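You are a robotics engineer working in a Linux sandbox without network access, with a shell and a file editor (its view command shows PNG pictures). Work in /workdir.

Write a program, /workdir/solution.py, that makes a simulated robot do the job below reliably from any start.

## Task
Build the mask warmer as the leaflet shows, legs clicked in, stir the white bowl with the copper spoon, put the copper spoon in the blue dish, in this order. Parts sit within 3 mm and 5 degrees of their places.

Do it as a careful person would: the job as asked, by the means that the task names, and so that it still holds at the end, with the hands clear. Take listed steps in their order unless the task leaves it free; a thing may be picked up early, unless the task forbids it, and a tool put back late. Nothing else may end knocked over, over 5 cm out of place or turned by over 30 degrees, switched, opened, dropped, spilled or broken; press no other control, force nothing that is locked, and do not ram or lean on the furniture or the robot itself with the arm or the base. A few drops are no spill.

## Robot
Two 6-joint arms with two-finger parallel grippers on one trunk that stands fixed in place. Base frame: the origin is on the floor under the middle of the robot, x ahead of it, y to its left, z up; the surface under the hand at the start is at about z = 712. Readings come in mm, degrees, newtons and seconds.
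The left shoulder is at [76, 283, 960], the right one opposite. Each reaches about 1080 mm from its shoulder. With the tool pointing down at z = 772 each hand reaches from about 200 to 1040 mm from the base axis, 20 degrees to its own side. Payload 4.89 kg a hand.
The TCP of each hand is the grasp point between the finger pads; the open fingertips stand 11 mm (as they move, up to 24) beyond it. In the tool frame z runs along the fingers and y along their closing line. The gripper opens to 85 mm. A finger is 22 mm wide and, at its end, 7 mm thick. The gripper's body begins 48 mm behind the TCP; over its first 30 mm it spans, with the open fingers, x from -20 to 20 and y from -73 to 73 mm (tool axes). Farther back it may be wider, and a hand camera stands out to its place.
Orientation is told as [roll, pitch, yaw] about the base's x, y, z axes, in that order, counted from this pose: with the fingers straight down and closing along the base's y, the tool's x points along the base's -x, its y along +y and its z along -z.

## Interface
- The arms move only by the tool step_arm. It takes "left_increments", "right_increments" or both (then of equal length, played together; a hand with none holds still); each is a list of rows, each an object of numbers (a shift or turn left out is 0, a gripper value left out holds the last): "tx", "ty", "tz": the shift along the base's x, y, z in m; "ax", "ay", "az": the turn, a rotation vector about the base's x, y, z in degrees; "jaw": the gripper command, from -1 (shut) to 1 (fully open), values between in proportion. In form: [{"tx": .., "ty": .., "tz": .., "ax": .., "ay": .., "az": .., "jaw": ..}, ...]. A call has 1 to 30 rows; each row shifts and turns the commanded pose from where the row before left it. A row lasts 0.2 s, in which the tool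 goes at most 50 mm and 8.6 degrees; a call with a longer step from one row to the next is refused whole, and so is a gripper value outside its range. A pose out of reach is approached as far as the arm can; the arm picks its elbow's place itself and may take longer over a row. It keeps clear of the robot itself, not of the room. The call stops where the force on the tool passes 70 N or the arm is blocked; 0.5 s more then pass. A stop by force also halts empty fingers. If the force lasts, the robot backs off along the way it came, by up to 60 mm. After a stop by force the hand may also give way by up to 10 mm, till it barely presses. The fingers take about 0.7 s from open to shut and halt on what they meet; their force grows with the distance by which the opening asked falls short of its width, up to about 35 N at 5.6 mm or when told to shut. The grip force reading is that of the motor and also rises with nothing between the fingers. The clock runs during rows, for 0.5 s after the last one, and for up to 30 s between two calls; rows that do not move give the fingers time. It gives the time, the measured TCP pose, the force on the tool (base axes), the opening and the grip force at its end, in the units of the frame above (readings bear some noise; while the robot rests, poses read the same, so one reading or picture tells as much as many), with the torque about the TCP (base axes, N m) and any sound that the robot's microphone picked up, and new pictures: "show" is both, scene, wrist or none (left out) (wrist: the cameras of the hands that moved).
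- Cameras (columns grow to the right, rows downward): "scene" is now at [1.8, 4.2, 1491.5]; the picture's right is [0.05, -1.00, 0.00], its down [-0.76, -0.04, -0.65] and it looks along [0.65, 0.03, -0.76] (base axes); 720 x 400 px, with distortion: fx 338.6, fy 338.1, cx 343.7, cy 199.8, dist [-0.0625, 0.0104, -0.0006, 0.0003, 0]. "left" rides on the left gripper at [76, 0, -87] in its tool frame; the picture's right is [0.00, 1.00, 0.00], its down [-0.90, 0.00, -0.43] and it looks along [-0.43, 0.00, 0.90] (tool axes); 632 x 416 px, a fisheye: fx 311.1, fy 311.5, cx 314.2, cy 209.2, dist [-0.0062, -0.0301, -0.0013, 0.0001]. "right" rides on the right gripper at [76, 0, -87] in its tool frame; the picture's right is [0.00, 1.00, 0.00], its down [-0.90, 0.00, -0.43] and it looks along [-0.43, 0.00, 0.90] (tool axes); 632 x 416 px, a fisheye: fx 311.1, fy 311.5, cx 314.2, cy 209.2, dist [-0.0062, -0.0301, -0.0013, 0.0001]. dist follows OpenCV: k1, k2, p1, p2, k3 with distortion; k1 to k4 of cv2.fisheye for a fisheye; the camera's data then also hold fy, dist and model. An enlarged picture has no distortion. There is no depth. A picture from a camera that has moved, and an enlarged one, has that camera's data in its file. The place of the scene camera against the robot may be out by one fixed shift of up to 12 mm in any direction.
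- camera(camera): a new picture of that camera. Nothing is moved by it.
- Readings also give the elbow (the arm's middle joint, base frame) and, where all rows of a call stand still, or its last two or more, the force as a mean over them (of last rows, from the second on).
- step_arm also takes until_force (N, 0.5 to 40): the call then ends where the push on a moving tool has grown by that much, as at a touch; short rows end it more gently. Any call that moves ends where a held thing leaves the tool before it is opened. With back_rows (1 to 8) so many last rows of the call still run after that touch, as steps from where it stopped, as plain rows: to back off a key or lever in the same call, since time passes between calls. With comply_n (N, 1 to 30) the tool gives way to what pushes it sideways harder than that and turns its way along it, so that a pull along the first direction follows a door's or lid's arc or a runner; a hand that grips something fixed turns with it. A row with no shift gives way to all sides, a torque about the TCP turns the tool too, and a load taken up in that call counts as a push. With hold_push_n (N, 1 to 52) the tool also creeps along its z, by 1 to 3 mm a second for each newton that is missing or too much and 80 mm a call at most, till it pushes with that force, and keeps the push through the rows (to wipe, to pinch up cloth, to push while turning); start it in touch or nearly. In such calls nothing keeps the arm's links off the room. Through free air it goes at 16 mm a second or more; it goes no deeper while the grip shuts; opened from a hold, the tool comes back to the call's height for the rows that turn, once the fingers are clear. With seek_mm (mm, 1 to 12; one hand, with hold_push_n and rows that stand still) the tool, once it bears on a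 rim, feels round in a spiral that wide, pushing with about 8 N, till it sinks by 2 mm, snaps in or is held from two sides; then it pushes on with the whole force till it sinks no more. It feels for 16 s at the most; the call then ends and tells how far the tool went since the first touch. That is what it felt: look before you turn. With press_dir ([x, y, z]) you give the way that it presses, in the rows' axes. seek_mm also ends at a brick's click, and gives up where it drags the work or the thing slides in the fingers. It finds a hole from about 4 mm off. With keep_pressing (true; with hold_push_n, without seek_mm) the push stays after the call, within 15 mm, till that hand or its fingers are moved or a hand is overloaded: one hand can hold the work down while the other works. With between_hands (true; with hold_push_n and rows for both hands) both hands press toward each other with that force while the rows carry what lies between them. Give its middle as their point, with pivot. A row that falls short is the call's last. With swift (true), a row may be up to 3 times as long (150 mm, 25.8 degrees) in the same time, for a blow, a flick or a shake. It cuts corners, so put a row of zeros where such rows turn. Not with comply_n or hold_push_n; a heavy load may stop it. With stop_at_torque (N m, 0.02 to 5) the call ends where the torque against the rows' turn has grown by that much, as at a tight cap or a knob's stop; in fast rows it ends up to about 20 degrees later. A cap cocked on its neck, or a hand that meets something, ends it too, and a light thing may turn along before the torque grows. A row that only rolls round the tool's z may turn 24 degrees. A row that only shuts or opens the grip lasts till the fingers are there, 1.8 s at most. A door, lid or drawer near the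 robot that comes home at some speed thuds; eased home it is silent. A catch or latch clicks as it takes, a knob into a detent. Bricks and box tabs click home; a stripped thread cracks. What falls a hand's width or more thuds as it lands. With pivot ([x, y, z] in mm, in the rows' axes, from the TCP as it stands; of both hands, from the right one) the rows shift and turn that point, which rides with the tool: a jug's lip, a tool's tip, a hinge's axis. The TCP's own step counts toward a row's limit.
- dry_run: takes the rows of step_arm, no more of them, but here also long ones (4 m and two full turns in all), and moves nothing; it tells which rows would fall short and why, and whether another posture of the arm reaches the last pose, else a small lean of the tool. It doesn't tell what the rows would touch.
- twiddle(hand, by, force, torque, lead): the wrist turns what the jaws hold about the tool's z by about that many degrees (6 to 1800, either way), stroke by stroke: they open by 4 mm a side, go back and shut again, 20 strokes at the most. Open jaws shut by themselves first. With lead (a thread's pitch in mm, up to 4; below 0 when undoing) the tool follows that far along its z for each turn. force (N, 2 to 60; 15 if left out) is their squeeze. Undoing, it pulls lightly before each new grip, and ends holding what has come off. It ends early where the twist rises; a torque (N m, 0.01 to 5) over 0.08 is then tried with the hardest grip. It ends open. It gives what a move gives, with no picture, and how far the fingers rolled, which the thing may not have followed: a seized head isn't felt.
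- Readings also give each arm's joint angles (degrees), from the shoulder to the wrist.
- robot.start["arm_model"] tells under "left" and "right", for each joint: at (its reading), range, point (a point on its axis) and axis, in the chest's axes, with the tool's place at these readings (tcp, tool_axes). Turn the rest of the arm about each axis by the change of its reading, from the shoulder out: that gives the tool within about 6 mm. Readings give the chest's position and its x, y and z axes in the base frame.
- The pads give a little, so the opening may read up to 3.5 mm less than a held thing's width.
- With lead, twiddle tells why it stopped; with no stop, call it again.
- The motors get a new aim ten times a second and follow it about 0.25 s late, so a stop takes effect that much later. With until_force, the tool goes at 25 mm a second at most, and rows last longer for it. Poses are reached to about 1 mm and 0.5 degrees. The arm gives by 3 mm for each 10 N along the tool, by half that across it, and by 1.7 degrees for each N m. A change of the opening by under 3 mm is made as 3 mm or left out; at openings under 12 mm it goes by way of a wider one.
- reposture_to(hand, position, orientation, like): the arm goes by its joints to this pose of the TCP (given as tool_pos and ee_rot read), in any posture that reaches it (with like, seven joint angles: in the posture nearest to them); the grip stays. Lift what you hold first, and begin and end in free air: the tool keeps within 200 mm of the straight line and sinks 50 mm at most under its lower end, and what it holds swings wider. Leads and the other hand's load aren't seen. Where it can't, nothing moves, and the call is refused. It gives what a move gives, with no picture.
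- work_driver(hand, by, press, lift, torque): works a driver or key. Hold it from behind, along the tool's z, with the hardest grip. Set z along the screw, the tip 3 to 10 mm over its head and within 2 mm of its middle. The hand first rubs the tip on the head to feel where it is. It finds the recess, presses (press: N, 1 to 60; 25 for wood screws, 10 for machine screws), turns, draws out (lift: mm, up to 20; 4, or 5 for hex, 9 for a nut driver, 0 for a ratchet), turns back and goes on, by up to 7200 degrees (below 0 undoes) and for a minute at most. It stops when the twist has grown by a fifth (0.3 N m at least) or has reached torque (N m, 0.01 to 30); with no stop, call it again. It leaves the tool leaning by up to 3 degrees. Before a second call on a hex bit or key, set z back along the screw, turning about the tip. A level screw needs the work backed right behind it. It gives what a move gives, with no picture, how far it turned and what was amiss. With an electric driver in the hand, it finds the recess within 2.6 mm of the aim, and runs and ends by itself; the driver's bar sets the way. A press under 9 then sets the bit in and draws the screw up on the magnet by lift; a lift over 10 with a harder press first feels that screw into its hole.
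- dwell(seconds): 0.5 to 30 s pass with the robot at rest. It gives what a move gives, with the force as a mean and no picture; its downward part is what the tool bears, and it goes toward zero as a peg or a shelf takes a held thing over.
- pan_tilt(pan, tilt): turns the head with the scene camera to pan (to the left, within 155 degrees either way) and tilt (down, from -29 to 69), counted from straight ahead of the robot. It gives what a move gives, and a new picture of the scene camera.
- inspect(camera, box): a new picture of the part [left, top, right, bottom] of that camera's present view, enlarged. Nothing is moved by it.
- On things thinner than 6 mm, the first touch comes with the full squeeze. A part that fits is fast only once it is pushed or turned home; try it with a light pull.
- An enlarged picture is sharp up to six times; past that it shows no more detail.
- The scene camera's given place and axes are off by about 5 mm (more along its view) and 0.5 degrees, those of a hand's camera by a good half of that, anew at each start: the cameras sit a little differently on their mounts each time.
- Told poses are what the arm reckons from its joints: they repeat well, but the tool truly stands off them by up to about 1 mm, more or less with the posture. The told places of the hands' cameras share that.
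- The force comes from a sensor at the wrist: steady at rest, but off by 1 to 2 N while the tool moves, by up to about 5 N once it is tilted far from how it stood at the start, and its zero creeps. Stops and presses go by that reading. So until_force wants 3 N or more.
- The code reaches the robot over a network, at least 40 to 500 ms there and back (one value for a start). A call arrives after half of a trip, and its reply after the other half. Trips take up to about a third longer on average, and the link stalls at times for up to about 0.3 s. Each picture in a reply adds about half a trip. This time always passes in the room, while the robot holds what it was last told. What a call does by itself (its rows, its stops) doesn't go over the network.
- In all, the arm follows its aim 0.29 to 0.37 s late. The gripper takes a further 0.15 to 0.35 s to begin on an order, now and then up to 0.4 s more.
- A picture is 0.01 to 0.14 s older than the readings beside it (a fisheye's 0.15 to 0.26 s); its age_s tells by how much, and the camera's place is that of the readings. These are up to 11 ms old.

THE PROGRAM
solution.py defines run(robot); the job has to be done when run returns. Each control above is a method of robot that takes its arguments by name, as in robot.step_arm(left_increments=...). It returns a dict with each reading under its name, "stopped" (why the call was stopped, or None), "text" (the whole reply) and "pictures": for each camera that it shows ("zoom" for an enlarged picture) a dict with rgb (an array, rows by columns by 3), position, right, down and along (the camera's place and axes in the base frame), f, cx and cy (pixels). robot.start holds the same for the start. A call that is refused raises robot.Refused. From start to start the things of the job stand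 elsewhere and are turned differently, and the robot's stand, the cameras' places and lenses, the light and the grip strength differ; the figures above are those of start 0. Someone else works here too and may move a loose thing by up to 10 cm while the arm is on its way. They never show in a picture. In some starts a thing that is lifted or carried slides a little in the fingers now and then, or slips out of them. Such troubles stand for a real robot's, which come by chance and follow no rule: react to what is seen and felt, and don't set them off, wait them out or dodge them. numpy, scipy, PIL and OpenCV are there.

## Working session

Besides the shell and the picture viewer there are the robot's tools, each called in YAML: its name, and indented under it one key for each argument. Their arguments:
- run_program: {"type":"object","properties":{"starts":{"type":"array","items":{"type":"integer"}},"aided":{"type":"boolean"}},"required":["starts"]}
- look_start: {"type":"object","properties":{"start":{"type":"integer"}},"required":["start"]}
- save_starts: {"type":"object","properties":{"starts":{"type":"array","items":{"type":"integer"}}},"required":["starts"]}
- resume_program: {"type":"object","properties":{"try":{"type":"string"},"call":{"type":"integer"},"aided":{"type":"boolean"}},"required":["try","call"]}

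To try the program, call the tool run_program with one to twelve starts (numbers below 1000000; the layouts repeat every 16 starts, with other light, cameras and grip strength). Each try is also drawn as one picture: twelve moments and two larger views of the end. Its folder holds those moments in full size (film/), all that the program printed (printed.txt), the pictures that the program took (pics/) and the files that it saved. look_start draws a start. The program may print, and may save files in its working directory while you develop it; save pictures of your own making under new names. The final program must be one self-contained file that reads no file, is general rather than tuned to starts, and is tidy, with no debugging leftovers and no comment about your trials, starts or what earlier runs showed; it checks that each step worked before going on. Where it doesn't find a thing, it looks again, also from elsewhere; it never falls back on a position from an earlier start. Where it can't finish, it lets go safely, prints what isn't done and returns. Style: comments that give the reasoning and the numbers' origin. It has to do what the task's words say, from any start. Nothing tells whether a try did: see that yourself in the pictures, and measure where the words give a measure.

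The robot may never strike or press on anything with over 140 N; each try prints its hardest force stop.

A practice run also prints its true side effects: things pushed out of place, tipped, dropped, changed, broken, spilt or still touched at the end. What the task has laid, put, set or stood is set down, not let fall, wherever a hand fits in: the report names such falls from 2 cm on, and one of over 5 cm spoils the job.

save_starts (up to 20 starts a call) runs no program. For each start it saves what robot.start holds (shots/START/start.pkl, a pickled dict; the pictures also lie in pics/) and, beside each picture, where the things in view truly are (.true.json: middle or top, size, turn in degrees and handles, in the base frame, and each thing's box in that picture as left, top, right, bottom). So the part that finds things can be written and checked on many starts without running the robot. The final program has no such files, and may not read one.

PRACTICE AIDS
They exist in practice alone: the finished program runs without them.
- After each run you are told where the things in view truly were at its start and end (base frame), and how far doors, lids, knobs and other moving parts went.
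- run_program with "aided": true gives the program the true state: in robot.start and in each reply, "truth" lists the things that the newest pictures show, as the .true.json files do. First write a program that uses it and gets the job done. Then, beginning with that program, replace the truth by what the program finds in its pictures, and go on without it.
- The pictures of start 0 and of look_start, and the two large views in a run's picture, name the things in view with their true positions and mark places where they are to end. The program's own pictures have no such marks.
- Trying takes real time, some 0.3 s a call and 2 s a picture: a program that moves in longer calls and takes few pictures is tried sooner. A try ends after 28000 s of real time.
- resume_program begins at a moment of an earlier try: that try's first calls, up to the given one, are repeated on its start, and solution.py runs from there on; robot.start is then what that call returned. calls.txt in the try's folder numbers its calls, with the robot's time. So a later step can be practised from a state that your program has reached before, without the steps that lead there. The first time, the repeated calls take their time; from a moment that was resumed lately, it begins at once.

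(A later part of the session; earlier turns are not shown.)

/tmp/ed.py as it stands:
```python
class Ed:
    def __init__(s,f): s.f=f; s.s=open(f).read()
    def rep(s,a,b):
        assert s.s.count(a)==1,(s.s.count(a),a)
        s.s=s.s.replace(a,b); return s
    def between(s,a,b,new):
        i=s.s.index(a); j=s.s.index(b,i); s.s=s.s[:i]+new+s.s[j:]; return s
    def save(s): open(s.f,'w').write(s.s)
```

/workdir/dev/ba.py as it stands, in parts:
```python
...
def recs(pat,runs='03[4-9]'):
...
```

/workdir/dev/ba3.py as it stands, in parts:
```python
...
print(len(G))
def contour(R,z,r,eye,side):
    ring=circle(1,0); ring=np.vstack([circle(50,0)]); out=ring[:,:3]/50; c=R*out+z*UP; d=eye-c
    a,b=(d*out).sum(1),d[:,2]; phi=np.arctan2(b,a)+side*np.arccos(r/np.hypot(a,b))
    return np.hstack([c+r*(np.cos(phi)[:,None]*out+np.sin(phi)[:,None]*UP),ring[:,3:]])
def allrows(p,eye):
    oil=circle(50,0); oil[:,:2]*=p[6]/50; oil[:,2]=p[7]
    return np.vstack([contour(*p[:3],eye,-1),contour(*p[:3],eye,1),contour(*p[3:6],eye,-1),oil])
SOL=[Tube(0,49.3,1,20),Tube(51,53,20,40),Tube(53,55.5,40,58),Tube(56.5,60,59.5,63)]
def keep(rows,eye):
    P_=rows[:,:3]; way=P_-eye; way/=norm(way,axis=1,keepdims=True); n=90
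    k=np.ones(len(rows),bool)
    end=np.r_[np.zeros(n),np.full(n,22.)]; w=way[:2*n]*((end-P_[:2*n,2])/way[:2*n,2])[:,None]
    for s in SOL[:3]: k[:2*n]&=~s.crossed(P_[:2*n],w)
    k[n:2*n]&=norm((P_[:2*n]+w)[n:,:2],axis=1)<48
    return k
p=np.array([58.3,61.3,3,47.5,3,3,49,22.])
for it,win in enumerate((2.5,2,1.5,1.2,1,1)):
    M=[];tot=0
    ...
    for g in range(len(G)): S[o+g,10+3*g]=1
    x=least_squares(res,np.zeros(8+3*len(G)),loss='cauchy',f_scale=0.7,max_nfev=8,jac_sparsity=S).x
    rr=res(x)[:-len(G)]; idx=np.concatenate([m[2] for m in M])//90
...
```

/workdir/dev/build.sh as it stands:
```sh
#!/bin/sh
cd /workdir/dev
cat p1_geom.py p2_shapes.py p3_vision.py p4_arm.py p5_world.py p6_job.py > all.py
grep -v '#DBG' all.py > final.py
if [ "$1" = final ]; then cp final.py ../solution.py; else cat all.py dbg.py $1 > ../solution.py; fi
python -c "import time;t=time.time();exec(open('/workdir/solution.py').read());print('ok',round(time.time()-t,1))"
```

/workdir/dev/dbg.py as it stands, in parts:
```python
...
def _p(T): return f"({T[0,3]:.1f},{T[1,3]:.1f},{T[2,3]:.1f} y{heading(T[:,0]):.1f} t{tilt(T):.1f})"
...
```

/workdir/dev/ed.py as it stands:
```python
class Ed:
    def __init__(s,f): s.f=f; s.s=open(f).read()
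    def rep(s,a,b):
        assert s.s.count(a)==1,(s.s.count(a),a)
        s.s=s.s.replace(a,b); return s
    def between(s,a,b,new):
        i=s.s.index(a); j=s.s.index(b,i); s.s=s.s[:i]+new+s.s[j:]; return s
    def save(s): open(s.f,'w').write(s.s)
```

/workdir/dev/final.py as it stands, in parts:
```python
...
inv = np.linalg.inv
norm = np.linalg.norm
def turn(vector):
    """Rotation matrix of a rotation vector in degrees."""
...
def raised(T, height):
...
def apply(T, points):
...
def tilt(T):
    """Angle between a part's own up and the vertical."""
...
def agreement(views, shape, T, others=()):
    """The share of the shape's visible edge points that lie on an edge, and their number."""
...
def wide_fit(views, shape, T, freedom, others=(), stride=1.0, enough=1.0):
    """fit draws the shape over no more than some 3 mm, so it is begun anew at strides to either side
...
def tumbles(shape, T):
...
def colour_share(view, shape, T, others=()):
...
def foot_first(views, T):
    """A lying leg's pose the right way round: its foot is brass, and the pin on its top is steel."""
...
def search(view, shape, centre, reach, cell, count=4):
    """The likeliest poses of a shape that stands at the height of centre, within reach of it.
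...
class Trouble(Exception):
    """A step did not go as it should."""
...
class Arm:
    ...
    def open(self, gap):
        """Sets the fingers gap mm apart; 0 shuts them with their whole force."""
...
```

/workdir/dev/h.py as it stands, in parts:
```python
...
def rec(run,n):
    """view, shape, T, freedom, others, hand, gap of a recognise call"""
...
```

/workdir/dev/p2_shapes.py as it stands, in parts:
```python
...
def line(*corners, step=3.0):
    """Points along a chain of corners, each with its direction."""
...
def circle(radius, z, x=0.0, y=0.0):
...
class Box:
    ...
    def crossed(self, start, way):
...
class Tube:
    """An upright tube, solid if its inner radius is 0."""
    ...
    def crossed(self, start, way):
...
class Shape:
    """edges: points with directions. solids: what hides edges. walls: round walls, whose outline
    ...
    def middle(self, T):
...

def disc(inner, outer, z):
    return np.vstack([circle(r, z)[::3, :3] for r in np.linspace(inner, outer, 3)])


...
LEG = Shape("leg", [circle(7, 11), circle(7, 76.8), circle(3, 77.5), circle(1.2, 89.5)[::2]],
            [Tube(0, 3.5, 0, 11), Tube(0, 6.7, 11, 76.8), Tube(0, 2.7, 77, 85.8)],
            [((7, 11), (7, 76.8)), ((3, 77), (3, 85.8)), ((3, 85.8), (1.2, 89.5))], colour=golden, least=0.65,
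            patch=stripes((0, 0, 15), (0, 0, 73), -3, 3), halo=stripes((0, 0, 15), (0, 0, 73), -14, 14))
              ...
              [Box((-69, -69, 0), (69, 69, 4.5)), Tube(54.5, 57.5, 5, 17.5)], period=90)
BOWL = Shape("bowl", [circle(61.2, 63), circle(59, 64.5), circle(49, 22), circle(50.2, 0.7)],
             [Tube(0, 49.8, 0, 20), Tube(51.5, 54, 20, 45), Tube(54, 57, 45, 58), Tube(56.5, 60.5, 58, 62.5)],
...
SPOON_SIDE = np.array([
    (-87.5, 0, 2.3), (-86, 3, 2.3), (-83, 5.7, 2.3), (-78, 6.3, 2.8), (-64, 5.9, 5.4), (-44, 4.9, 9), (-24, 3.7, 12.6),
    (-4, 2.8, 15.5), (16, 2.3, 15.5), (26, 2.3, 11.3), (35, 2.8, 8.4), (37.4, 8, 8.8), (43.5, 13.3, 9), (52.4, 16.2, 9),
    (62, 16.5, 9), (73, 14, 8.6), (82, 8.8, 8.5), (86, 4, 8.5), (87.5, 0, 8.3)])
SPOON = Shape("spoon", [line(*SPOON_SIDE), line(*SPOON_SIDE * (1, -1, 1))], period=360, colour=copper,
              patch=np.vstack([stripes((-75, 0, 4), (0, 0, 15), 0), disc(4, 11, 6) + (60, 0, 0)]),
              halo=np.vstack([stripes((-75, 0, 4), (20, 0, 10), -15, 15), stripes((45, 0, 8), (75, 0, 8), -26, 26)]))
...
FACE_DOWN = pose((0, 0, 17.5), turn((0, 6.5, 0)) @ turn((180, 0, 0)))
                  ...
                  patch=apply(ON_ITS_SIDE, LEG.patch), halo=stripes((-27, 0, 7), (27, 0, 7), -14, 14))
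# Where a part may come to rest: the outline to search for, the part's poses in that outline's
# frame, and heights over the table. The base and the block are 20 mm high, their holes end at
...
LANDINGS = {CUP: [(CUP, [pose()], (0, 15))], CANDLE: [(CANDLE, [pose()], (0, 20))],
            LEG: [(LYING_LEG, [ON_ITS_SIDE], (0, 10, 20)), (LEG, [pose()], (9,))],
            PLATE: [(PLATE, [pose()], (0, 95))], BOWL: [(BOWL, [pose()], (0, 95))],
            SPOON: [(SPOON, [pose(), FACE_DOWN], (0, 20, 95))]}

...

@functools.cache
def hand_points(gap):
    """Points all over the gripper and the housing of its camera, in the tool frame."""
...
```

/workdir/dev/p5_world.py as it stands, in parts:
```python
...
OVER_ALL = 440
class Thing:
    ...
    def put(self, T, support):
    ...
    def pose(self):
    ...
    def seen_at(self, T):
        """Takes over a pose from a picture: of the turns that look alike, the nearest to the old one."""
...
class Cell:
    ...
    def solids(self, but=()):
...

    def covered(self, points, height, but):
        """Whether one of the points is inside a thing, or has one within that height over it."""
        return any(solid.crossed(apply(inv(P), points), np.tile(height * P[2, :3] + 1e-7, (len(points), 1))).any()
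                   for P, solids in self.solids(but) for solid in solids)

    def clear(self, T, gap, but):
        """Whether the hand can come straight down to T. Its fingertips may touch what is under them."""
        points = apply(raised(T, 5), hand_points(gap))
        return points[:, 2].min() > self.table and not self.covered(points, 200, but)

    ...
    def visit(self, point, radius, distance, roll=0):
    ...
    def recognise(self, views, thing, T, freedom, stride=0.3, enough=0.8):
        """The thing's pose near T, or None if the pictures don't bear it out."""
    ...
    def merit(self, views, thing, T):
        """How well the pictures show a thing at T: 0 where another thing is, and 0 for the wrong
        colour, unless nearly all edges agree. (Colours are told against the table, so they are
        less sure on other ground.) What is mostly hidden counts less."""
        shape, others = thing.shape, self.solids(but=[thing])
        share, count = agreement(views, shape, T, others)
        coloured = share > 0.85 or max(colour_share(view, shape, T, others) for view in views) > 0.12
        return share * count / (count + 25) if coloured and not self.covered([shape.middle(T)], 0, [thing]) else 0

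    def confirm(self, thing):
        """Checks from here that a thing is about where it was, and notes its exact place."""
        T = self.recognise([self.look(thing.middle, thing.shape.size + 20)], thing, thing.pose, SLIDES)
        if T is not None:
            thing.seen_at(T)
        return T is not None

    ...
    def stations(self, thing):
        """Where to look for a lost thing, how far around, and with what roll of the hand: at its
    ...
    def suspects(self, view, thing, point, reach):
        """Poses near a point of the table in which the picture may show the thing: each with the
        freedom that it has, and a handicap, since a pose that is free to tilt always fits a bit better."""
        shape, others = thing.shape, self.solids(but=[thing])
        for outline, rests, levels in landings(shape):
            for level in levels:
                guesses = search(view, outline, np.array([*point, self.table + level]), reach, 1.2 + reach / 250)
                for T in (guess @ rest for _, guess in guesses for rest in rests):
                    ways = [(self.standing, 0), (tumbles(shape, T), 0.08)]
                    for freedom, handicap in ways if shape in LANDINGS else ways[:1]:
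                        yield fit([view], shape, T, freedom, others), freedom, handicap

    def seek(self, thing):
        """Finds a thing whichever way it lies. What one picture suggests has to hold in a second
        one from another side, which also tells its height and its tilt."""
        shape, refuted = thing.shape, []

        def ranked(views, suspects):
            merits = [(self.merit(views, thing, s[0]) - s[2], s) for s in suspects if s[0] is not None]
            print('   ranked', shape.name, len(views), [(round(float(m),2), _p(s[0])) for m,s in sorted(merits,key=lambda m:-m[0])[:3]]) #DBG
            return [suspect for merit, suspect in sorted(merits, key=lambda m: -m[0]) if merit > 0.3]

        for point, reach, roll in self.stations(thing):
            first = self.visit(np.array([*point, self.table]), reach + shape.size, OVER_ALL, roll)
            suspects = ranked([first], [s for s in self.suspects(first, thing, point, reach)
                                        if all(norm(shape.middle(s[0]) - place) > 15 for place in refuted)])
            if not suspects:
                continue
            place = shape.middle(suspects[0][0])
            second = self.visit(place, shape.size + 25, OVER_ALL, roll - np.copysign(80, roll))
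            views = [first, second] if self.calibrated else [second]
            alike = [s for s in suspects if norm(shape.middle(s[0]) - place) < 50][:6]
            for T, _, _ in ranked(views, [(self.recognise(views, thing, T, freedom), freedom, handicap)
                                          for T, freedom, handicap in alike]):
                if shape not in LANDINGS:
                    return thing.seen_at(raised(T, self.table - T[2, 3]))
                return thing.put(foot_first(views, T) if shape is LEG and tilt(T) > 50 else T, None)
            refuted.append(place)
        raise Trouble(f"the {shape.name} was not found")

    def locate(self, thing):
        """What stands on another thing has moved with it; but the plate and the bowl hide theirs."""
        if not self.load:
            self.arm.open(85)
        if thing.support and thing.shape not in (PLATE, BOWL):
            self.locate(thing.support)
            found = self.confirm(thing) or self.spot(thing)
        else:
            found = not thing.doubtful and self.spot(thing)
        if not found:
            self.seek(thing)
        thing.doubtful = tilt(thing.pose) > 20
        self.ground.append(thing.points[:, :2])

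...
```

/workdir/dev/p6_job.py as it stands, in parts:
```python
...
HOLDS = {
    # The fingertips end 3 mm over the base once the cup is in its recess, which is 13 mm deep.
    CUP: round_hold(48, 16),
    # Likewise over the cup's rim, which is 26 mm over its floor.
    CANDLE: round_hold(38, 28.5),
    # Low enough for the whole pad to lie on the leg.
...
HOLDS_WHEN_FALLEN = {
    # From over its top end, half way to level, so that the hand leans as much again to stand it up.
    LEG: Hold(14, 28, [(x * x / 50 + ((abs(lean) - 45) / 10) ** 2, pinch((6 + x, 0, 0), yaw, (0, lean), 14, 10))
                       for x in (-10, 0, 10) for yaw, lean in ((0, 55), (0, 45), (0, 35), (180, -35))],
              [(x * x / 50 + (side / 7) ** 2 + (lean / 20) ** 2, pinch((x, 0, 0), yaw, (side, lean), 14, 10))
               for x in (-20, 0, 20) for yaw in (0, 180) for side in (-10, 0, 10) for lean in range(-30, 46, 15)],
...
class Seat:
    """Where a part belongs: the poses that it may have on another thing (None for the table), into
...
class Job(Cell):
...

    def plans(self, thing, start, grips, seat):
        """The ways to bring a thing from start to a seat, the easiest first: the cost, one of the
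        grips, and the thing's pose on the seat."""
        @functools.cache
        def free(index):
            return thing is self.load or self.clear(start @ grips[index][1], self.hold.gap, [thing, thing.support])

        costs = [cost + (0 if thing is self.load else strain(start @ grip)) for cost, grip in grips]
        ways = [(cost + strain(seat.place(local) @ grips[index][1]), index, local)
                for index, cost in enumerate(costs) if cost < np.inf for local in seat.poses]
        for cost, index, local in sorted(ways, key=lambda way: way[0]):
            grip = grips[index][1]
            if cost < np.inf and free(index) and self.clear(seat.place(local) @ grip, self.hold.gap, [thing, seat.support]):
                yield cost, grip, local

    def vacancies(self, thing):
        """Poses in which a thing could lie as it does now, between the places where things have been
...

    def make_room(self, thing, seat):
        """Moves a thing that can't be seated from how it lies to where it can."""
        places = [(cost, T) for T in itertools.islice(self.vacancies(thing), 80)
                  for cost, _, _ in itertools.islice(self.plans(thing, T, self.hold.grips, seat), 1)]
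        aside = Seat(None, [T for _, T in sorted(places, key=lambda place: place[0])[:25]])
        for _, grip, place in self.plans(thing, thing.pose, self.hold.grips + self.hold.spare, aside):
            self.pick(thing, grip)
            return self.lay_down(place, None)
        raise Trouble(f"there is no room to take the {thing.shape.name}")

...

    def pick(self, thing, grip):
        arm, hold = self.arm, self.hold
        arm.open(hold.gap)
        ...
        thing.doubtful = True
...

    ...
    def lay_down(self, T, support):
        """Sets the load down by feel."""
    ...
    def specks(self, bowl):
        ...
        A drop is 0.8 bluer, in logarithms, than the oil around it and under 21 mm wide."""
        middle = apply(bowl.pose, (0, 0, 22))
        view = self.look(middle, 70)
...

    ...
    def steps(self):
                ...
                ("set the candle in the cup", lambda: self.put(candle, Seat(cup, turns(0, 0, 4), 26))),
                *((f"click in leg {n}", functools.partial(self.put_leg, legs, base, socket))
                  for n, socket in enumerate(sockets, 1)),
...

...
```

View /tmp/a.png

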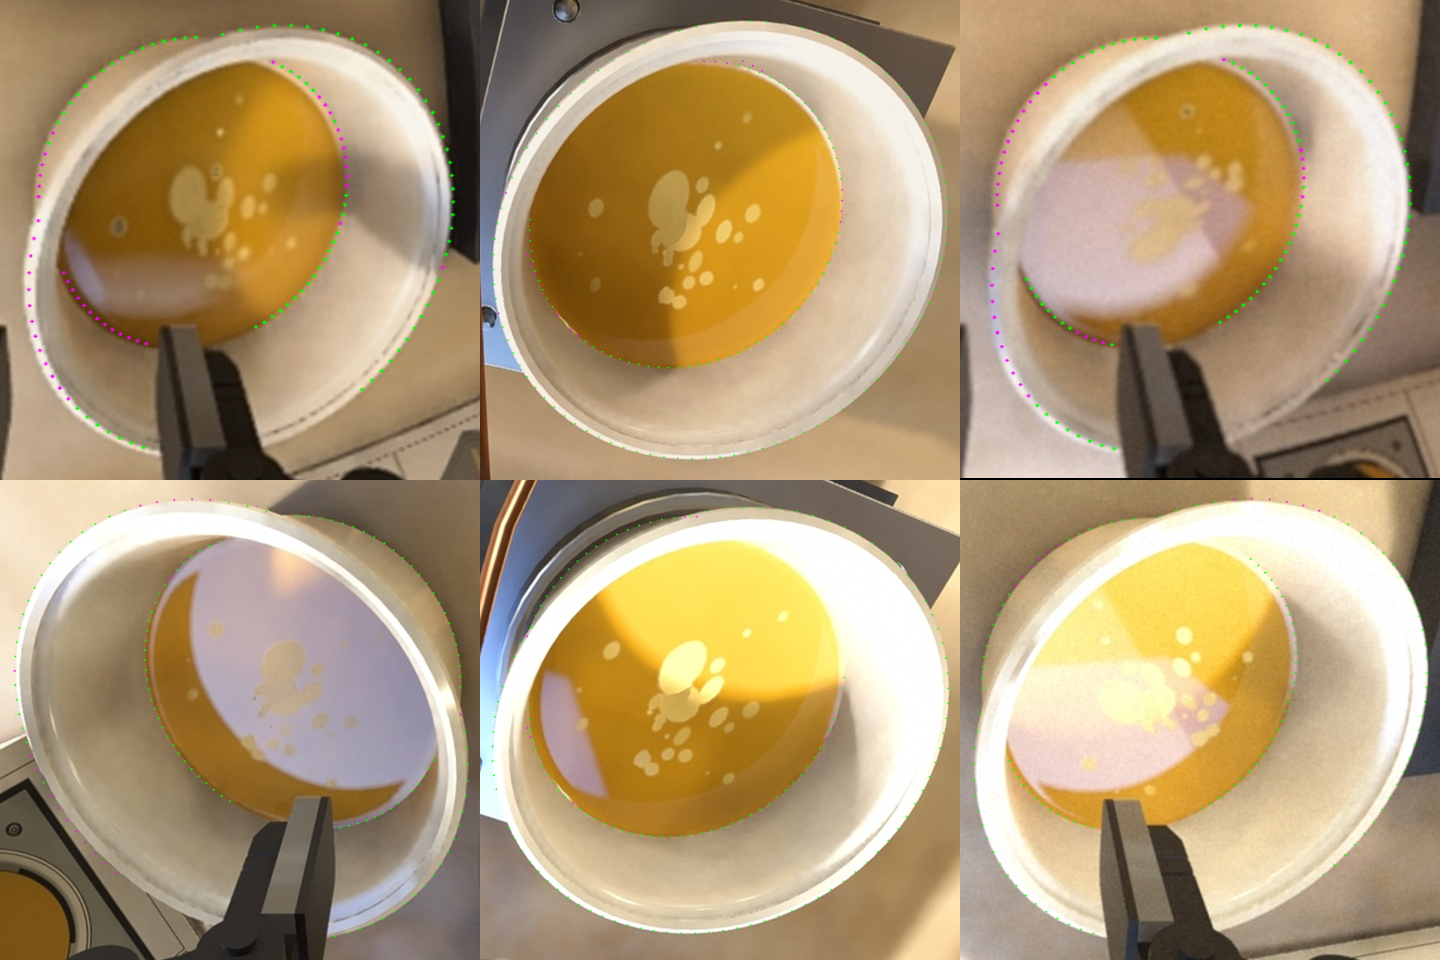

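```bash
cd /workdir/dev; python - <<'E'
s=open('ba3.py').read()
s=s.replace("contour(*p[:3],eye,1)","contour(*p[8:11],eye,1)").replace("49,22.])","49,22.8,57,60,3])").replace("p=np.array([58.3,61.3,3,","p=np.array([59,62,2.5,")
s=s.replace("x[8:]","x[11:]").replace("x[:8]","x[:11]").replace("8+3*","11+3*").replace("S[:,:8]","S[:,:11]").replace("11+3*m[0]:11+3*m[0]","11+3*m[0]:14+3*m[0]").replace("10+3*g","13+3*g")
s=s.replace("k[:2*n]&=~s.crossed(P_[:2*n],w)","k[:n]&=~s.crossed(P_[:n],w[:n])")
s=s.replace("Tube(53,55.5,40,58),Tube(56.5,60,59.5,63)]","Tube(54,55.5,40,56),Tube(57,60,59.5,62)]")
s=s.replace("(2.5,2,1.5,1.2,1,1)","(2.5,2,1.5,1.5,1.2,1.2,1,1)")
open('ba3.py','w').write(s)
E
time python ba3.py
```

```text
55
0 [58.68 62.09  2.73 47.22  3.08  2.99 48.78 23.06 57.11 59.87  2.9 ] [(10037, 0.77), (1853, 1.4), (2672, 0.84), (8099, 0.64)] 0.659
1 [58.56 62.07  2.86 47.44  3.1   2.91 48.7  23.22 57.08 59.7   2.93] [(9962, 0.66), (1703, 1.22), (2413, 0.64), (8192, 0.58)] 0.715
2 [58.77 62.08  2.66 47.49  3.09  2.86 48.75 23.26 57.04 59.6   2.93] [(9808, 0.61), (1607, 1.11), (2451, 0.59), (8145, 0.53)] 0.75
3 [58.79 62.14  2.64 47.54  3.09  2.85 48.79 23.17 56.93 59.33  2.92] [(9827, 0.57), (1639, 1.11), (2460, 0.58), (8117, 0.48)] 0.77
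4 [58.88 62.17  2.55 47.56  3.1   2.84 48.82 23.18 56.87 59.21  2.93] [(9744, 0.54), (1584, 1.03), (2415, 0.56), (8026, 0.46)] 0.788
5 [59.06 62.29  2.36 47.57  3.12  2.84 48.81 23.15 56.83 59.1   2.92] [(9753, 0.52), (1615, 1.03), (2431, 0.55), (8007, 0.45)] 0.794
6 [59.11 62.27  2.32 47.58  3.13  2.83 48.82 23.15 56.8  59.01  2.92] [(9639, 0.5), (1552, 0.96), (2363, 0.53), (7955, 0.44)] 0.803
7 [59.13 62.28  2.31 47.58  3.18  2.85 48.83 23.15 56.67 58.66  2.93] [(9654, 0.48), (1569, 0.9), (2355, 0.51), (7943, 0.44)] 0.814
real	0m43.806s
user	0m49.250s
sys	0m0.599s
```

View /tmp/a.png

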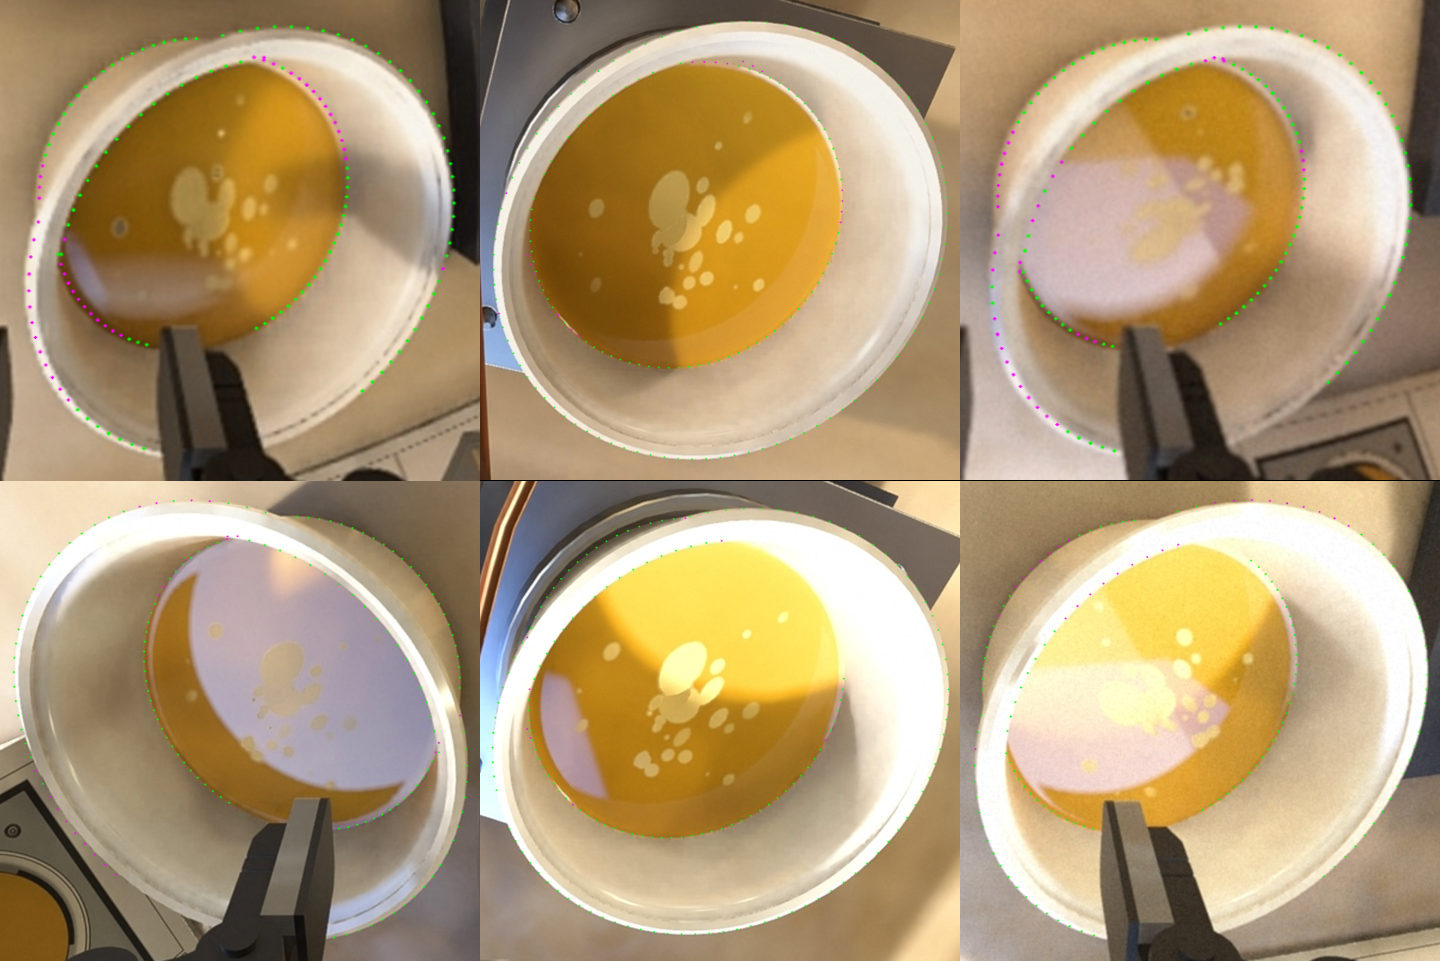

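```bash
cd /workdir/dev; python - <<'E'
s=open('ba3.py').read()
s=s.replace("def contour(R,z,r,eye,side):","def contour(R,z,r,eye,side):\n    r=0")
s=s.replace("p=np.array([59,62,2.5,47.5,3,3,49,22.8,57,60,3])","p=np.array([61.2,62.8,0,50,1.5,0,48.8,23.2,54,59.5,0])")
s=s.replace("(2.5,2,1.5,1.5,1.2,1.2,1,1)","(2,2,2,1.5,1.5,1.5,1.2,1.2)").replace("max_nfev=8","max_nfev=25")
open('ba4.py','w').write(s)
E
time python ba4.py
```

```text
55
0 [61.38 62.96  0.   50.06  1.57  0.   48.78 23.16 53.65 58.68  0.  ] [(9911, 0.58), (1807, 0.81), (2348, 0.63), (8170, 0.52)] 0.759
1 [61.39 63.02  0.   50.09  1.63  0.   48.77 23.19 53.43 58.08  0.  ] [(9946, 0.53), (1967, 0.76), (2409, 0.61), (8211, 0.48)] 0.784
2 [61.39 63.08  0.   50.13  1.77  0.   48.8  23.24 53.2  57.47  0.  ] [(9945, 0.49), (2051, 0.69), (2429, 0.59), (8219, 0.47)] 0.803
3 [61.39 63.11  0.   50.17  1.92  0.   48.78 23.3  53.04 56.99  0.  ] [(9879, 0.47), (2082, 0.62), (2398, 0.55), (8096, 0.44)] 0.836
4 [61.4  63.14  0.   50.19  2.02  0.   48.81 23.3  52.95 56.72  0.  ] [(9882, 0.46), (2138, 0.59), (2411, 0.55), (8107, 0.44)] 0.842
5 [61.39 63.19  0.   50.23  2.14  0.   48.8  23.31 52.88 56.51  0.  ] [(9879, 0.46), (2173, 0.58), (2422, 0.54), (8078, 0.43)] 0.847
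6 [61.38 63.19  0.   50.25  2.24  0.   48.81 23.3  52.85 56.4   0.  ] [(9812, 0.45), (2151, 0.56), (2363, 0.52), (8053, 0.42)] 0.856
7 [61.38 63.21  0.   50.29  2.33  0.   48.81 23.29 52.81 56.3   0.  ] [(9810, 0.44), (2154, 0.55), (2372, 0.52), (8042, 0.42)] 0.857
real	2m6.273s
user	2m25.598s
sys	0m0.607s
```

```bash
cd /workdir/dev; python - <<'E'
from ed import Ed
e=Ed('p2_shapes.py')
e.rep('''def disc(inner''','''class Bowl(Shape):
    def outline(self, T, eye):
        """Its oil stays level. White on white shows no edge, so its lip counts only where the
        ground lies behind it, and the shoulder inside its lip only where the oil does."""
        eye = apply(inv(T), eye)
        lip, shoulder, oil, foot = circle(61.4, 63.2), circle(52.8, 56.3), circle(48.8, OIL), circle(50.3, 2.3)
        oil[:, 2] -= oil[:, :2] @ T[2, :2]

        def before(ring, other):
            share = (other[0, 2] - eye[2]) / (ring[0, 2] - eye[2])
            return norm(eye[:2] + share * (ring[:, :2] - eye[:2]), axis=1) < other[0, 0]

        return np.vstack([lip[~before(lip, foot)], shoulder[before(shoulder, circle(48, OIL))], oil, foot])


def disc(inner''')
e.between('BOWL = Shape(','DISH = ','''OIL = 23.3
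BOWL = Bowl("bowl", [circle(61.4, 63.2), circle(48.8, OIL), circle(50.3, 0)],
            [Tube(0, 49.5, 1, 20), Tube(51, 53, 20, 40), Tube(53.2, 56, 40, 56), Tube(57, 60.5, 59.5, 62)],
            colour=golden, patch=disc(30, 44, OIL), least=0.5)
''').save()
Ed('p6_job.py').rep('apply(bowl.pose, (0, 0, 22))','apply(bowl.pose, (0, 0, OIL))').save()
E
cat > t16.py <<'E'
exec(open('ba.py').read().split("if __name__")[0])
from multiprocessing import Pool
def one(a):
    run,n,l=a; d=rec(run,n); who=l.split()[3]; v=[d['view']]
    st,en={'check_load':(1,1),'check_seated':(1,1)}.get(who,(.3,.8))
    T=wide_fit(v,BOWL,d['T'],d['freedom'],d['others'],st,en); ag=agreement(v,BOWL,T,d['others'])
    return who,run,n,ag,float(re.search(r'ag=([\d.]+)',l).group(1)),T[:3,3]-d['T'][:3,3],T[:3,3]-d['F'][:3,3],tilt(T),tilt(d['F'])
J=[(run,n,l) for run,ns in recs('(spot|confirm|check_seated|check_load) bowl','0[34]*') if int(run[:3])>=36 for n,l in ns]
with Pool(8) as p: O=p.map(one,J)
for who in ('spot','confirm','check_load','check_seated'):
    o=[x for x in O if x[0]==who]; print(who,len(o),'new',np.percentile([x[3][0] for x in o],[0,5,25,50]),'old',np.percentile([x[4] for x in o],[0,5,25,50]),'count',min(x[3][1] for x in o))
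for x in O:
    if x[3][0]<.62 or norm(x[6])>2.5 or (x[0]=='check_seated' and (x[7]>1.2 or norm(x[5])>1.8)): print(x[0],x[1],x[2],np.round(x[3],2),x[4],x[5].round(1),x[6].round(1),round(x[7],1),round(x[8],1))
E
nproc; time OMP_NUM_THREADS=1 python t16.py
```

```text
2
spot 26 new [0.82 0.83 0.9  0.92] old [0.52 0.66 0.75 0.83] count 164
confirm 122 new [0.25 0.74 0.84 0.88] old [0.15 0.52 0.63 0.76] count 124
check_load 59 new [0.47 0.71 0.85 0.9 ] old [0.31 0.69 0.77 0.83] count 71
check_seated 46 new [0.89 0.9  0.92 0.93] old [0.61 0.81 0.87 0.91] count 160
check_load 036_start38 65 [  0.87 118.  ] 0.71 [ 0.9 -0.5 -2.9] [ 0.9 -0.5 -2.8] 7.3 7.0
check_load 036_start38 67 [  0.9 111. ] 0.74 [ 0.7  0.4 -2.7] [ 0.7  0.4 -2.7] 1.2 0.9
check_load 038_start43 57 [  0.9 124. ] 0.79 [-0.2  2.6  1.3] [-0.2  2.6  1.3] 2.7 1.7
check_load 038_start54 67 [  0.92 124.  ] 0.76 [-2.8 -1.9  2.1] [-2.7 -1.9  2. ] 2.1 0.7
confirm 040_start37 98 [  0.25 180.  ] 0.15 [-3.1 -0.3  0. ] [-2.8  0.   0. ] 0.0 0.0
check_load 040_start44 66 [  0.47 124.  ] 0.31 [-2.2  2.3  0.1] [-1.7  2.7  0.9] 0.2 1.3
confirm 040_start44 73 [  0.54 154.  ] 0.7 [-1.3 -0.4  0. ] [-0.3 -0.3  0. ] 0.3 0.3
confirm 040_start44 74 [  0.64 131.  ] 0.68 [-0.8 -1.6  0. ] [ 2.7 -0.8  0. ] 0.3 0.3
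check_load 046_start37 58 [  0.89 115.  ] 0.71 [-2.7 -3.2 -1.3] [-4.2 -1.7  2.3] 2.5 2.1
check_load 046_start37 60 [  0.7 120. ] 0.56 [-4.6 -4.2  1.6] [-4.3 -3.6  1.9] 2.5 0.6
check_load 046_start37 61 [  0.78 105.  ] 0.69 [-3.7 -2.8 -0.3] [-3.6 -3.1  4.7] 3.9 0.6
check_seated 046_start37 62 [  0.95 171.  ] 0.61 [-4.3 -3.   4.8] [-5.1 -0.5  4.3] 5.2 3.0
check_load 046_start55 78 [ 0.51 71.  ] 0.76 [ 5.5  6.8 11.1] [14.8 18.1 31.2] 9.4 17.2
check_load 046_start57 58 [  0.92 123.  ] 0.74 [-4.1 -2.4  0. ] [-2.4 -1.3  1.7] 3.0 1.5
real	1m14.042s
user	2m23.435s
sys	0m0.576s
```

```bash
cd /workdir/dev; python - <<'E'
from ed import Ed
e=Ed('p2_shapes.py')
e.rep('patch=disc(30, 44, OIL), least=0.5)','patch=disc(30, 44, OIL), least=0.55)')
e.rep('''# Where a part may come to rest:''','''# Dropped in the bowl, it lies from the far wall over the near lip, at about 30 degrees.
PROPPED = pose((0, 0, 40), turn((0, 30, 0)))
PROPPED_SPOON = Shape("propped spoon", [line(*apply(PROPPED, SPOON_SIDE * (1, side, 1))) for side in (-1, 1)],
                      period=360, colour=copper, patch=apply(PROPPED, SPOON.patch))
# Where a part may come to rest:''')
e.rep('''SPOON: [(SPOON, [pose(), FACE_DOWN], (0, 20, 95))]}''','''SPOON: [(SPOON, [pose(), FACE_DOWN], (0, 20)), (PROPPED_SPOON, [PROPPED, PROPPED @ FACE_DOWN], (95,))]}
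# The room that the finished warmer takes up over its base, with 5 mm to spare.
WARMER = [Box((-75, -75, 0), (75, 75, 96)), Tube(0, 66, 0, 160)]''')
e.save()
e=Ed('p5_world.py')
e.rep('''    def covered(self, points, height, but):
        """Whether one of the points is inside a thing, or has one within that height over it."""
''','''    def covered(self, points, height, but, planned=()):
        """Whether one of the points is inside a thing, or has one within that height over it.
        planned: poses and solids of things that are yet to come."""
''')
e.rep('for P, solids in self.solids(but) for solid in solids)','for P, solids in [*self.solids(but), *planned] for solid in solids)')
e.rep('def clear(self, T, gap, but):','def clear(self, T, gap, but, planned=()):')
e.rep('not self.covered(points, 200, but)','not self.covered(points, 200, but, planned)')
e.between('        coloured = share > 0.85','\n    def confirm','''        merit = share * count / (count + 25)
        coloured = merit > 0.75 or max(colour_share(view, shape, T, others) for view in views) > 0.12
        return merit if coloured and not self.covered([shape.middle(T)], 0, [thing]) else 0
''')
e.rep('(tumbles(shape, T), 0.08)','(tumbles(shape, T), 0.12)')
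e.between('    def seek(self, thing):','    def locate(self','''    def seek(self, thing):
        """Finds a thing whichever way it lies. What one picture suggests has to hold from another
        side before the hand goes near. Two near pictures then tell its height and its tilt."""
        shape, tried = thing.shape, []

        def ranked(views, suspects):
            merits = [(self.merit(views, thing, s[0]) - s[2], s) for s in suspects if s[0] is not None]
            print('   ranked', shape.name, len(views), [(round(float(m),2), _p(s[0])) for m,s in sorted(merits,key=lambda m:-m[0])[:3]]) #DBG
            return [suspect for merit, suspect in sorted(merits, key=lambda m: -m[0]) if merit > 0.3]

        def borne_out(views, suspects):
            return ranked(views, [(self.recognise(views, thing, s[0], s[1]), *s[1:]) for s in suspects])

        for point, reach, roll in self.stations(thing):
            view = self.visit(np.array([*point, self.table]), reach + shape.size, OVER_ALL, roll)
            suspects = ranked([view], [s for s in self.suspects(view, thing, point, reach)
                                       if all(norm(shape.middle(s[0]) - place) > 15 for place in tried)])
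            if not suspects:
                continue
            tried.append(shape.middle(suspects[0][0]))
            suspects = [s for s in suspects if norm(shape.middle(s[0]) - tried[-1]) < 50][:8]
            rolls = roll - np.copysign(80, roll), roll
            if not borne_out([self.visit(tried[-1], shape.size + 25, OVER_ALL, rolls[0])], suspects):
                continue
            views = [self.visit(tried[-1], shape.size + 25, 240, roll) for roll in rolls[not self.calibrated:]]
            for T, _, _ in borne_out(views, suspects):
                if shape not in LANDINGS:
                    return thing.seen_at(raised(T, self.table - T[2, 3]))
                return thing.put(foot_first(views, T) if shape is LEG and tilt(T) > 50 else T, None)
        raise Trouble(f"the {shape.name} was not found")

''')
e.save()
e=Ed('p6_job.py')
e.rep('def plans(self, thing, start, grips, seat):','def plans(self, thing, start, grips, seat, planned=()):')
e.rep('''            return thing is self.load or self.clear(start @ grips[index][1], self.hold.gap, [thing, thing.support])''',
'''            return thing is self.load or self.clear(start @ grips[index][1], gap, [thing, thing.support], planned)''')
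e.rep('''        @functools.cache
        def free(index):''','''        gap = self.hold.gap

        @functools.cache
        def free(index):''')
e.rep('self.clear(seat.place(local) @ grip, self.hold.gap, [thing, seat.support])','self.clear(seat.place(local) @ grip, gap, [thing, seat.support])')
e.between('    def make_room(self','    def pick(self','''    def make_room(self, thing, seat, planned=()):
        """Moves a thing that can't be seated from how it lies to where it can, if there is a way."""
        places = [(cost, T) for T in itertools.islice(self.vacancies(thing), 80)
                  for cost, _, _ in itertools.islice(self.plans(thing, T, self.hold.grips, seat, planned), 1)]
        aside = Seat(None, [T for _, T in sorted(places, key=lambda place: place[0])[:25]])
        for _, grip, place in self.plans(thing, thing.pose, self.hold.grips + self.hold.spare, aside):
            self.pick(thing, grip)
            return self.lay_down(place, None)

    def size_up(self, thing):
        self.locate(thing)
        self.hold = (HOLDS if tilt(thing.pose) < 50 else HOLDS_WHEN_FALLEN).get(thing.shape, HOLDS[thing.shape])

    def take(self, thing, seat):
        """Finds a thing and picks it up with a grip that will do for its seat."""
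        if thing.doubtful:
            self.locate(seat.support)
        for _ in range(2):
            self.size_up(thing)
            for _, grip, _ in self.plans(thing, thing.pose, self.hold.grips, seat):
                return self.pick(thing, grip)
            self.make_room(thing, seat)
        raise Trouble(f"there is no room to take the {thing.shape.name}")

    def make_way(self, spoon, base, rest):
        """A spoon that lies where the finished warmer would keep the hand from it is moved beforehand."""
        if self.load:
            self.lay_down(*self.origin)
        warmer = [(base.pose, WARMER)]
        self.size_up(spoon)
        if not any(self.plans(spoon, spoon.pose, self.hold.grips, rest, warmer)):
            for thing in self.things:
                if thing is not spoon and not thing.support:
                    self.locate(thing)
            self.make_room(spoon, rest, warmer)

''')
e.rep('''                *((f"click in leg''','''                ("keep the spoon within reach", lambda: self.make_way(spoon, base, rest)),
                *((f"click in leg''')
e.save()
E
./build.sh; cat t6.py; head -c 600 layouts.json
```

```text
ok 0.4
exec(open('h.py').read())
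from multiprocessing import Pool
LAY=json.load(open('layouts.json'))
d=pickle.load(open('/workdir/shots/0/start.pkl','rb'))
class R: start=d
def scene(i):
    L=LAY[i]; T={k:flat(v[0],v[1],712,v[2]) for k,v in L.items() if v}
    j=Job(R)
    base=Thing(BASE,T['base']); plate=Thing(PLATE,raised(T['base'],86),base); bowl=Thing(BOWL,raised(T['base'],91),plate)
    spoon=Thing(SPOON,T['spoon']); dish=Thing(DISH,T['dish']); j.things=[base,plate,bowl,spoon,dish]+[Thing(LEG,T['base']@flat(*s,9.5),base) for s in SOCKETS]
    if 'block' in T: j.things.append(Thing(BLOCK,T['block']))
    j.ground=[apply(T[k],SH[{'block':'leg block'}.get(k,k)].points)[:,:2] for k in T if k in ('base','cup','candle','block','plate','bowl','spoon','dish')]
    return j,base,bowl,spoon,dish
def one(a):
    i,face=a; j,base,bowl,spoon,dish=scene(i); out=f'{i} {face} '
    if face: spoon.put(spoon.pose@FACE_DOWN,None)
    j.hold=(HOLDS_WHEN_FALLEN if face else HOLDS)[SPOON]
    rest=Seat(dish,[T@f for T in turns(0,0,3.5,180) for f in (pose(),FACE_DOWN)],12)
    t=time.time(); p=next(j.plans(spoon,spoon.pose,j.hold.grips,rest),None)
    def desc(g):
        g=j.hold.rest@g; return f"x{g[0,3]:.0f} z{g[:3,2].round(2)} cam{'tip' if g[0,0]>0 else 'hdl'}"
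    if not p:
        j.pick=lambda th,g:print('    ',i,'spare',desc(g),np.round(posture(th.pose@g)))
        j.lay_down=lambda T,s:(print('    ',i,'to',P(T),'from',P(spoon.pose)),spoon.put(T,s))
        j.make_room(spoon,rest); p=next(j.plans(spoon,spoon.pose,j.hold.grips,rest),None)
        if not p: return out+'NONE'
    c,g,seat=p; out+=desc(g)+f' pick {np.round(posture(spoon.pose@g))}'
    spoon.support=j.arm; spoon.local=inv(g)
    V=j.viewpoint(bowl.middle,280)
    up=pose((2,0,10.5),turn((0,82,0)))@pose(-apply(j.hold.rest,SPOON_SIDE[-1]))@j.hold.rest
    M=bowl.pose@j.seating(Seat(bowl,[T@up for T in turns(0,0,0)]))@g
    return out+f' stir {np.round(posture(M))} way {max(posture(T)[1] for T in route(V,raised(M,75),30)):.0f} dish {np.round(posture(dish.pose@seat@g))} t{time.time()-t:.1f}'
if __name__=='__main__':
    with Pool(4) as p:
        for o in p.imap(one,[(i,f) for f in (0,) for i in range(16)]): print(o)
[{"base": [768.0, -4.0, -135.0], "cup": [580.0, -33.0, 127.0], "candle": [462.0, -5.0, 83.0], "plate": [963.0, 151.0, 45.0], "bowl": [645.0, -150.0, -42.0], "spoon": [648.0, 102.0, 61.0], "dish": [537.0, -240.0, -39.0], "leaflet": [995.0, -173.0, -120.0], "block": [831.0, 291.0, -159.0]}, {"base": [803.0, 31.0, -135.0], "cup": [525.0, 36.0, 102.0], "candle": [658.0, 188.0, -63.0], "plate": [999.0, 140.0, 133.0], "bowl": [614.0, -35.0, -48.0], "spoon": [737.0, 166.0, 45.0], "dish": [555.0, -188.0, -41.0], "leaflet": [961.0, -188.0, -140.0], "block": [865.0, 348.5, -137.0]}, {"base": [662, -110,
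```

```bash
cd /workdir/dev; ls -la; wc -l p*.py dbg.py; cat build.sh
```

```text
total 47352
drwxr-xr-x 2 agent agent     4096 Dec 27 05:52 .
drwxr-xr-x 7 agent agent     4096 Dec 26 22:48 ..
-rw-r--r-- 1 agent agent    72525 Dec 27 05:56 all.py
-rw-r--r-- 1 agent agent      863 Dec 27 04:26 ba.py
-rw-r--r-- 1 agent agent     2192 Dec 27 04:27 ba2.py
-rw-r--r-- 1 agent agent     3162 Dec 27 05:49 ba3.py
-rw-r--r-- 1 agent agent     3177 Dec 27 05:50 ba4.py
-rw-r--r-- 1 agent agent      539 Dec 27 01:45 blob.py
-rwxr-xr-x 1 agent agent      357 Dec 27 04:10 build.sh
-rw-r--r-- 1 agent agent     4465 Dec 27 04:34 dbg.py
-rw-r--r-- 1 agent agent     1274 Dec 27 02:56 e.py
-rw-r--r-- 1 agent agent      885 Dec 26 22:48 e1.py
-rw-r--r-- 1 agent agent     1647 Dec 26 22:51 e2.py
-rw-r--r-- 1 agent agent     2566 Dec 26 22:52 e3.py
-rw-r--r-- 1 agent agent     6712 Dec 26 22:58 e4.py
-rw-r--r-- 1 agent agent     6801 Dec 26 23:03 e5.py
-rw-r--r-- 1 agent agent      312 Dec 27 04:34 ed.py
-rw-r--r-- 1 agent agent       97 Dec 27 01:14 ex.sh
-rw-r--r-- 1 agent agent      365 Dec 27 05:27 fade.py
-rw-r--r-- 1 agent agent    71759 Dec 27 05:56 final.py
-rw-r--r-- 1 agent agent      602 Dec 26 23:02 fixes.pkl
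-rw-r--r-- 1 agent agent 47960891 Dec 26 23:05 geo.pkl
-rw-r--r-- 1 agent agent     1399 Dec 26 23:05 geo.py
-rw-r--r-- 1 agent agent     1873 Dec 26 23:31 h.py
-rw-r--r-- 1 agent agent     1224 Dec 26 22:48 kin.py
-rw-r--r-- 1 agent agent     4471 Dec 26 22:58 layouts.json
-rwxr-xr-x 1 agent agent      337 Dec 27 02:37 lg.sh
-rw-r--r-- 1 agent agent     4363 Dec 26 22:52 lib0.py
-rw-r--r-- 1 agent agent      590 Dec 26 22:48 mont.py
-rw-r--r-- 1 agent agent     1288 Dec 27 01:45 obs.py
-rw-r--r-- 1 agent agent      493 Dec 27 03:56 ov.py
-rw-r--r-- 1 agent agent     1786 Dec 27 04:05 p1_geom.py
-rw-r--r-- 1 agent agent     8359 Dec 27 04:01 p2.bak
-rw-r--r-- 1 agent agent    11533 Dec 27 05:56 p2_shapes.py
-rw-r--r-- 1 agent agent    11113 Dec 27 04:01 p3.bak
-rw-r--r-- 1 agent agent    12457 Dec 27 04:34 p3_vision.py
-rw-r--r-- 1 agent agent     5315 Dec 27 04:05 p4_arm.py
-rw-r--r-- 1 agent agent    11974 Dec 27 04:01 p5.bak
-rw-r--r-- 1 agent agent    16448 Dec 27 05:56 p5_world.py
-rw-r--r-- 1 agent agent    20164 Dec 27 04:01 p6.bak
-rw-r--r-- 1 agent agent    24986 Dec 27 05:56 p6_job.py
-rw-r--r-- 1 agent agent      712 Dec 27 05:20 probe2.py
-rw-r--r-- 1 agent agent     1258 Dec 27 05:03 probe_stir.py
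-rw-r--r-- 1 agent agent      449 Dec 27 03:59 recs.py
-rw-r--r-- 1 agent agent      546 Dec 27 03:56 st.py
-rw-r--r-- 1 agent agent     1388 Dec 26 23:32 t1.py
-rw-r--r-- 1 agent agent     1097 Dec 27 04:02 t10.py
-rw-r--r-- 1 agent agent      697 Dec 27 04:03 t11.py
-rw-r--r-- 1 agent agent      732 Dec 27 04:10 t12.py
-rw-r--r-- 1 agent agent     1632 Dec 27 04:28 t13.py
-rw-r--r-- 1 agent agent      655 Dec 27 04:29 t14.py
-rw-r--r-- 1 agent agent     2087 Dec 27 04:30 t15.py
-rw-r--r-- 1 agent agent     1069 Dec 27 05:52 t16.py
-rw-r--r-- 1 agent agent     1009 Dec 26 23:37 t2.py
-rw-r--r-- 1 agent agent      929 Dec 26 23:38 t3.py
-rw-r--r-- 1 agent agent     1063 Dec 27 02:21 t4.py
-rw-r--r-- 1 agent agent      506 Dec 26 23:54 t5.py
-rw-r--r-- 1 agent agent     2200 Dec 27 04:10 t6.py
-rw-r--r-- 1 agent agent      767 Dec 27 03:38 t7.py
-rw-r--r-- 1 agent agent      568 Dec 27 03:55 t8.py
-rw-r--r-- 1 agent agent      556 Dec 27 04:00 t9.py
-rw-r--r-- 1 agent agent     1080 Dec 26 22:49 util.py
-rw-r--r-- 1 agent agent     2882 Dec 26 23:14 vt.py
   74 p1_geom.py
  229 p2_shapes.py
  236 p3_vision.py
  124 p4_arm.py
  309 p5_world.py
  497 p6_job.py
   13 probe2.py
   20 probe_stir.py
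   77 dbg.py
 1579 total
#!/bin/sh
cd /workdir/dev
cat p1_geom.py p2_shapes.py p3_vision.py p4_arm.py p5_world.py p6_job.py > all.py
grep -v '#DBG' all.py > final.py
if [ "$1" = final ]; then cp final.py ../solution.py; else cat all.py dbg.py $1 > ../solution.py; fi
python -c "import time;t=time.time();exec(open('/workdir/solution.py').read());print('ok',round(time.time()-t,1))"
```

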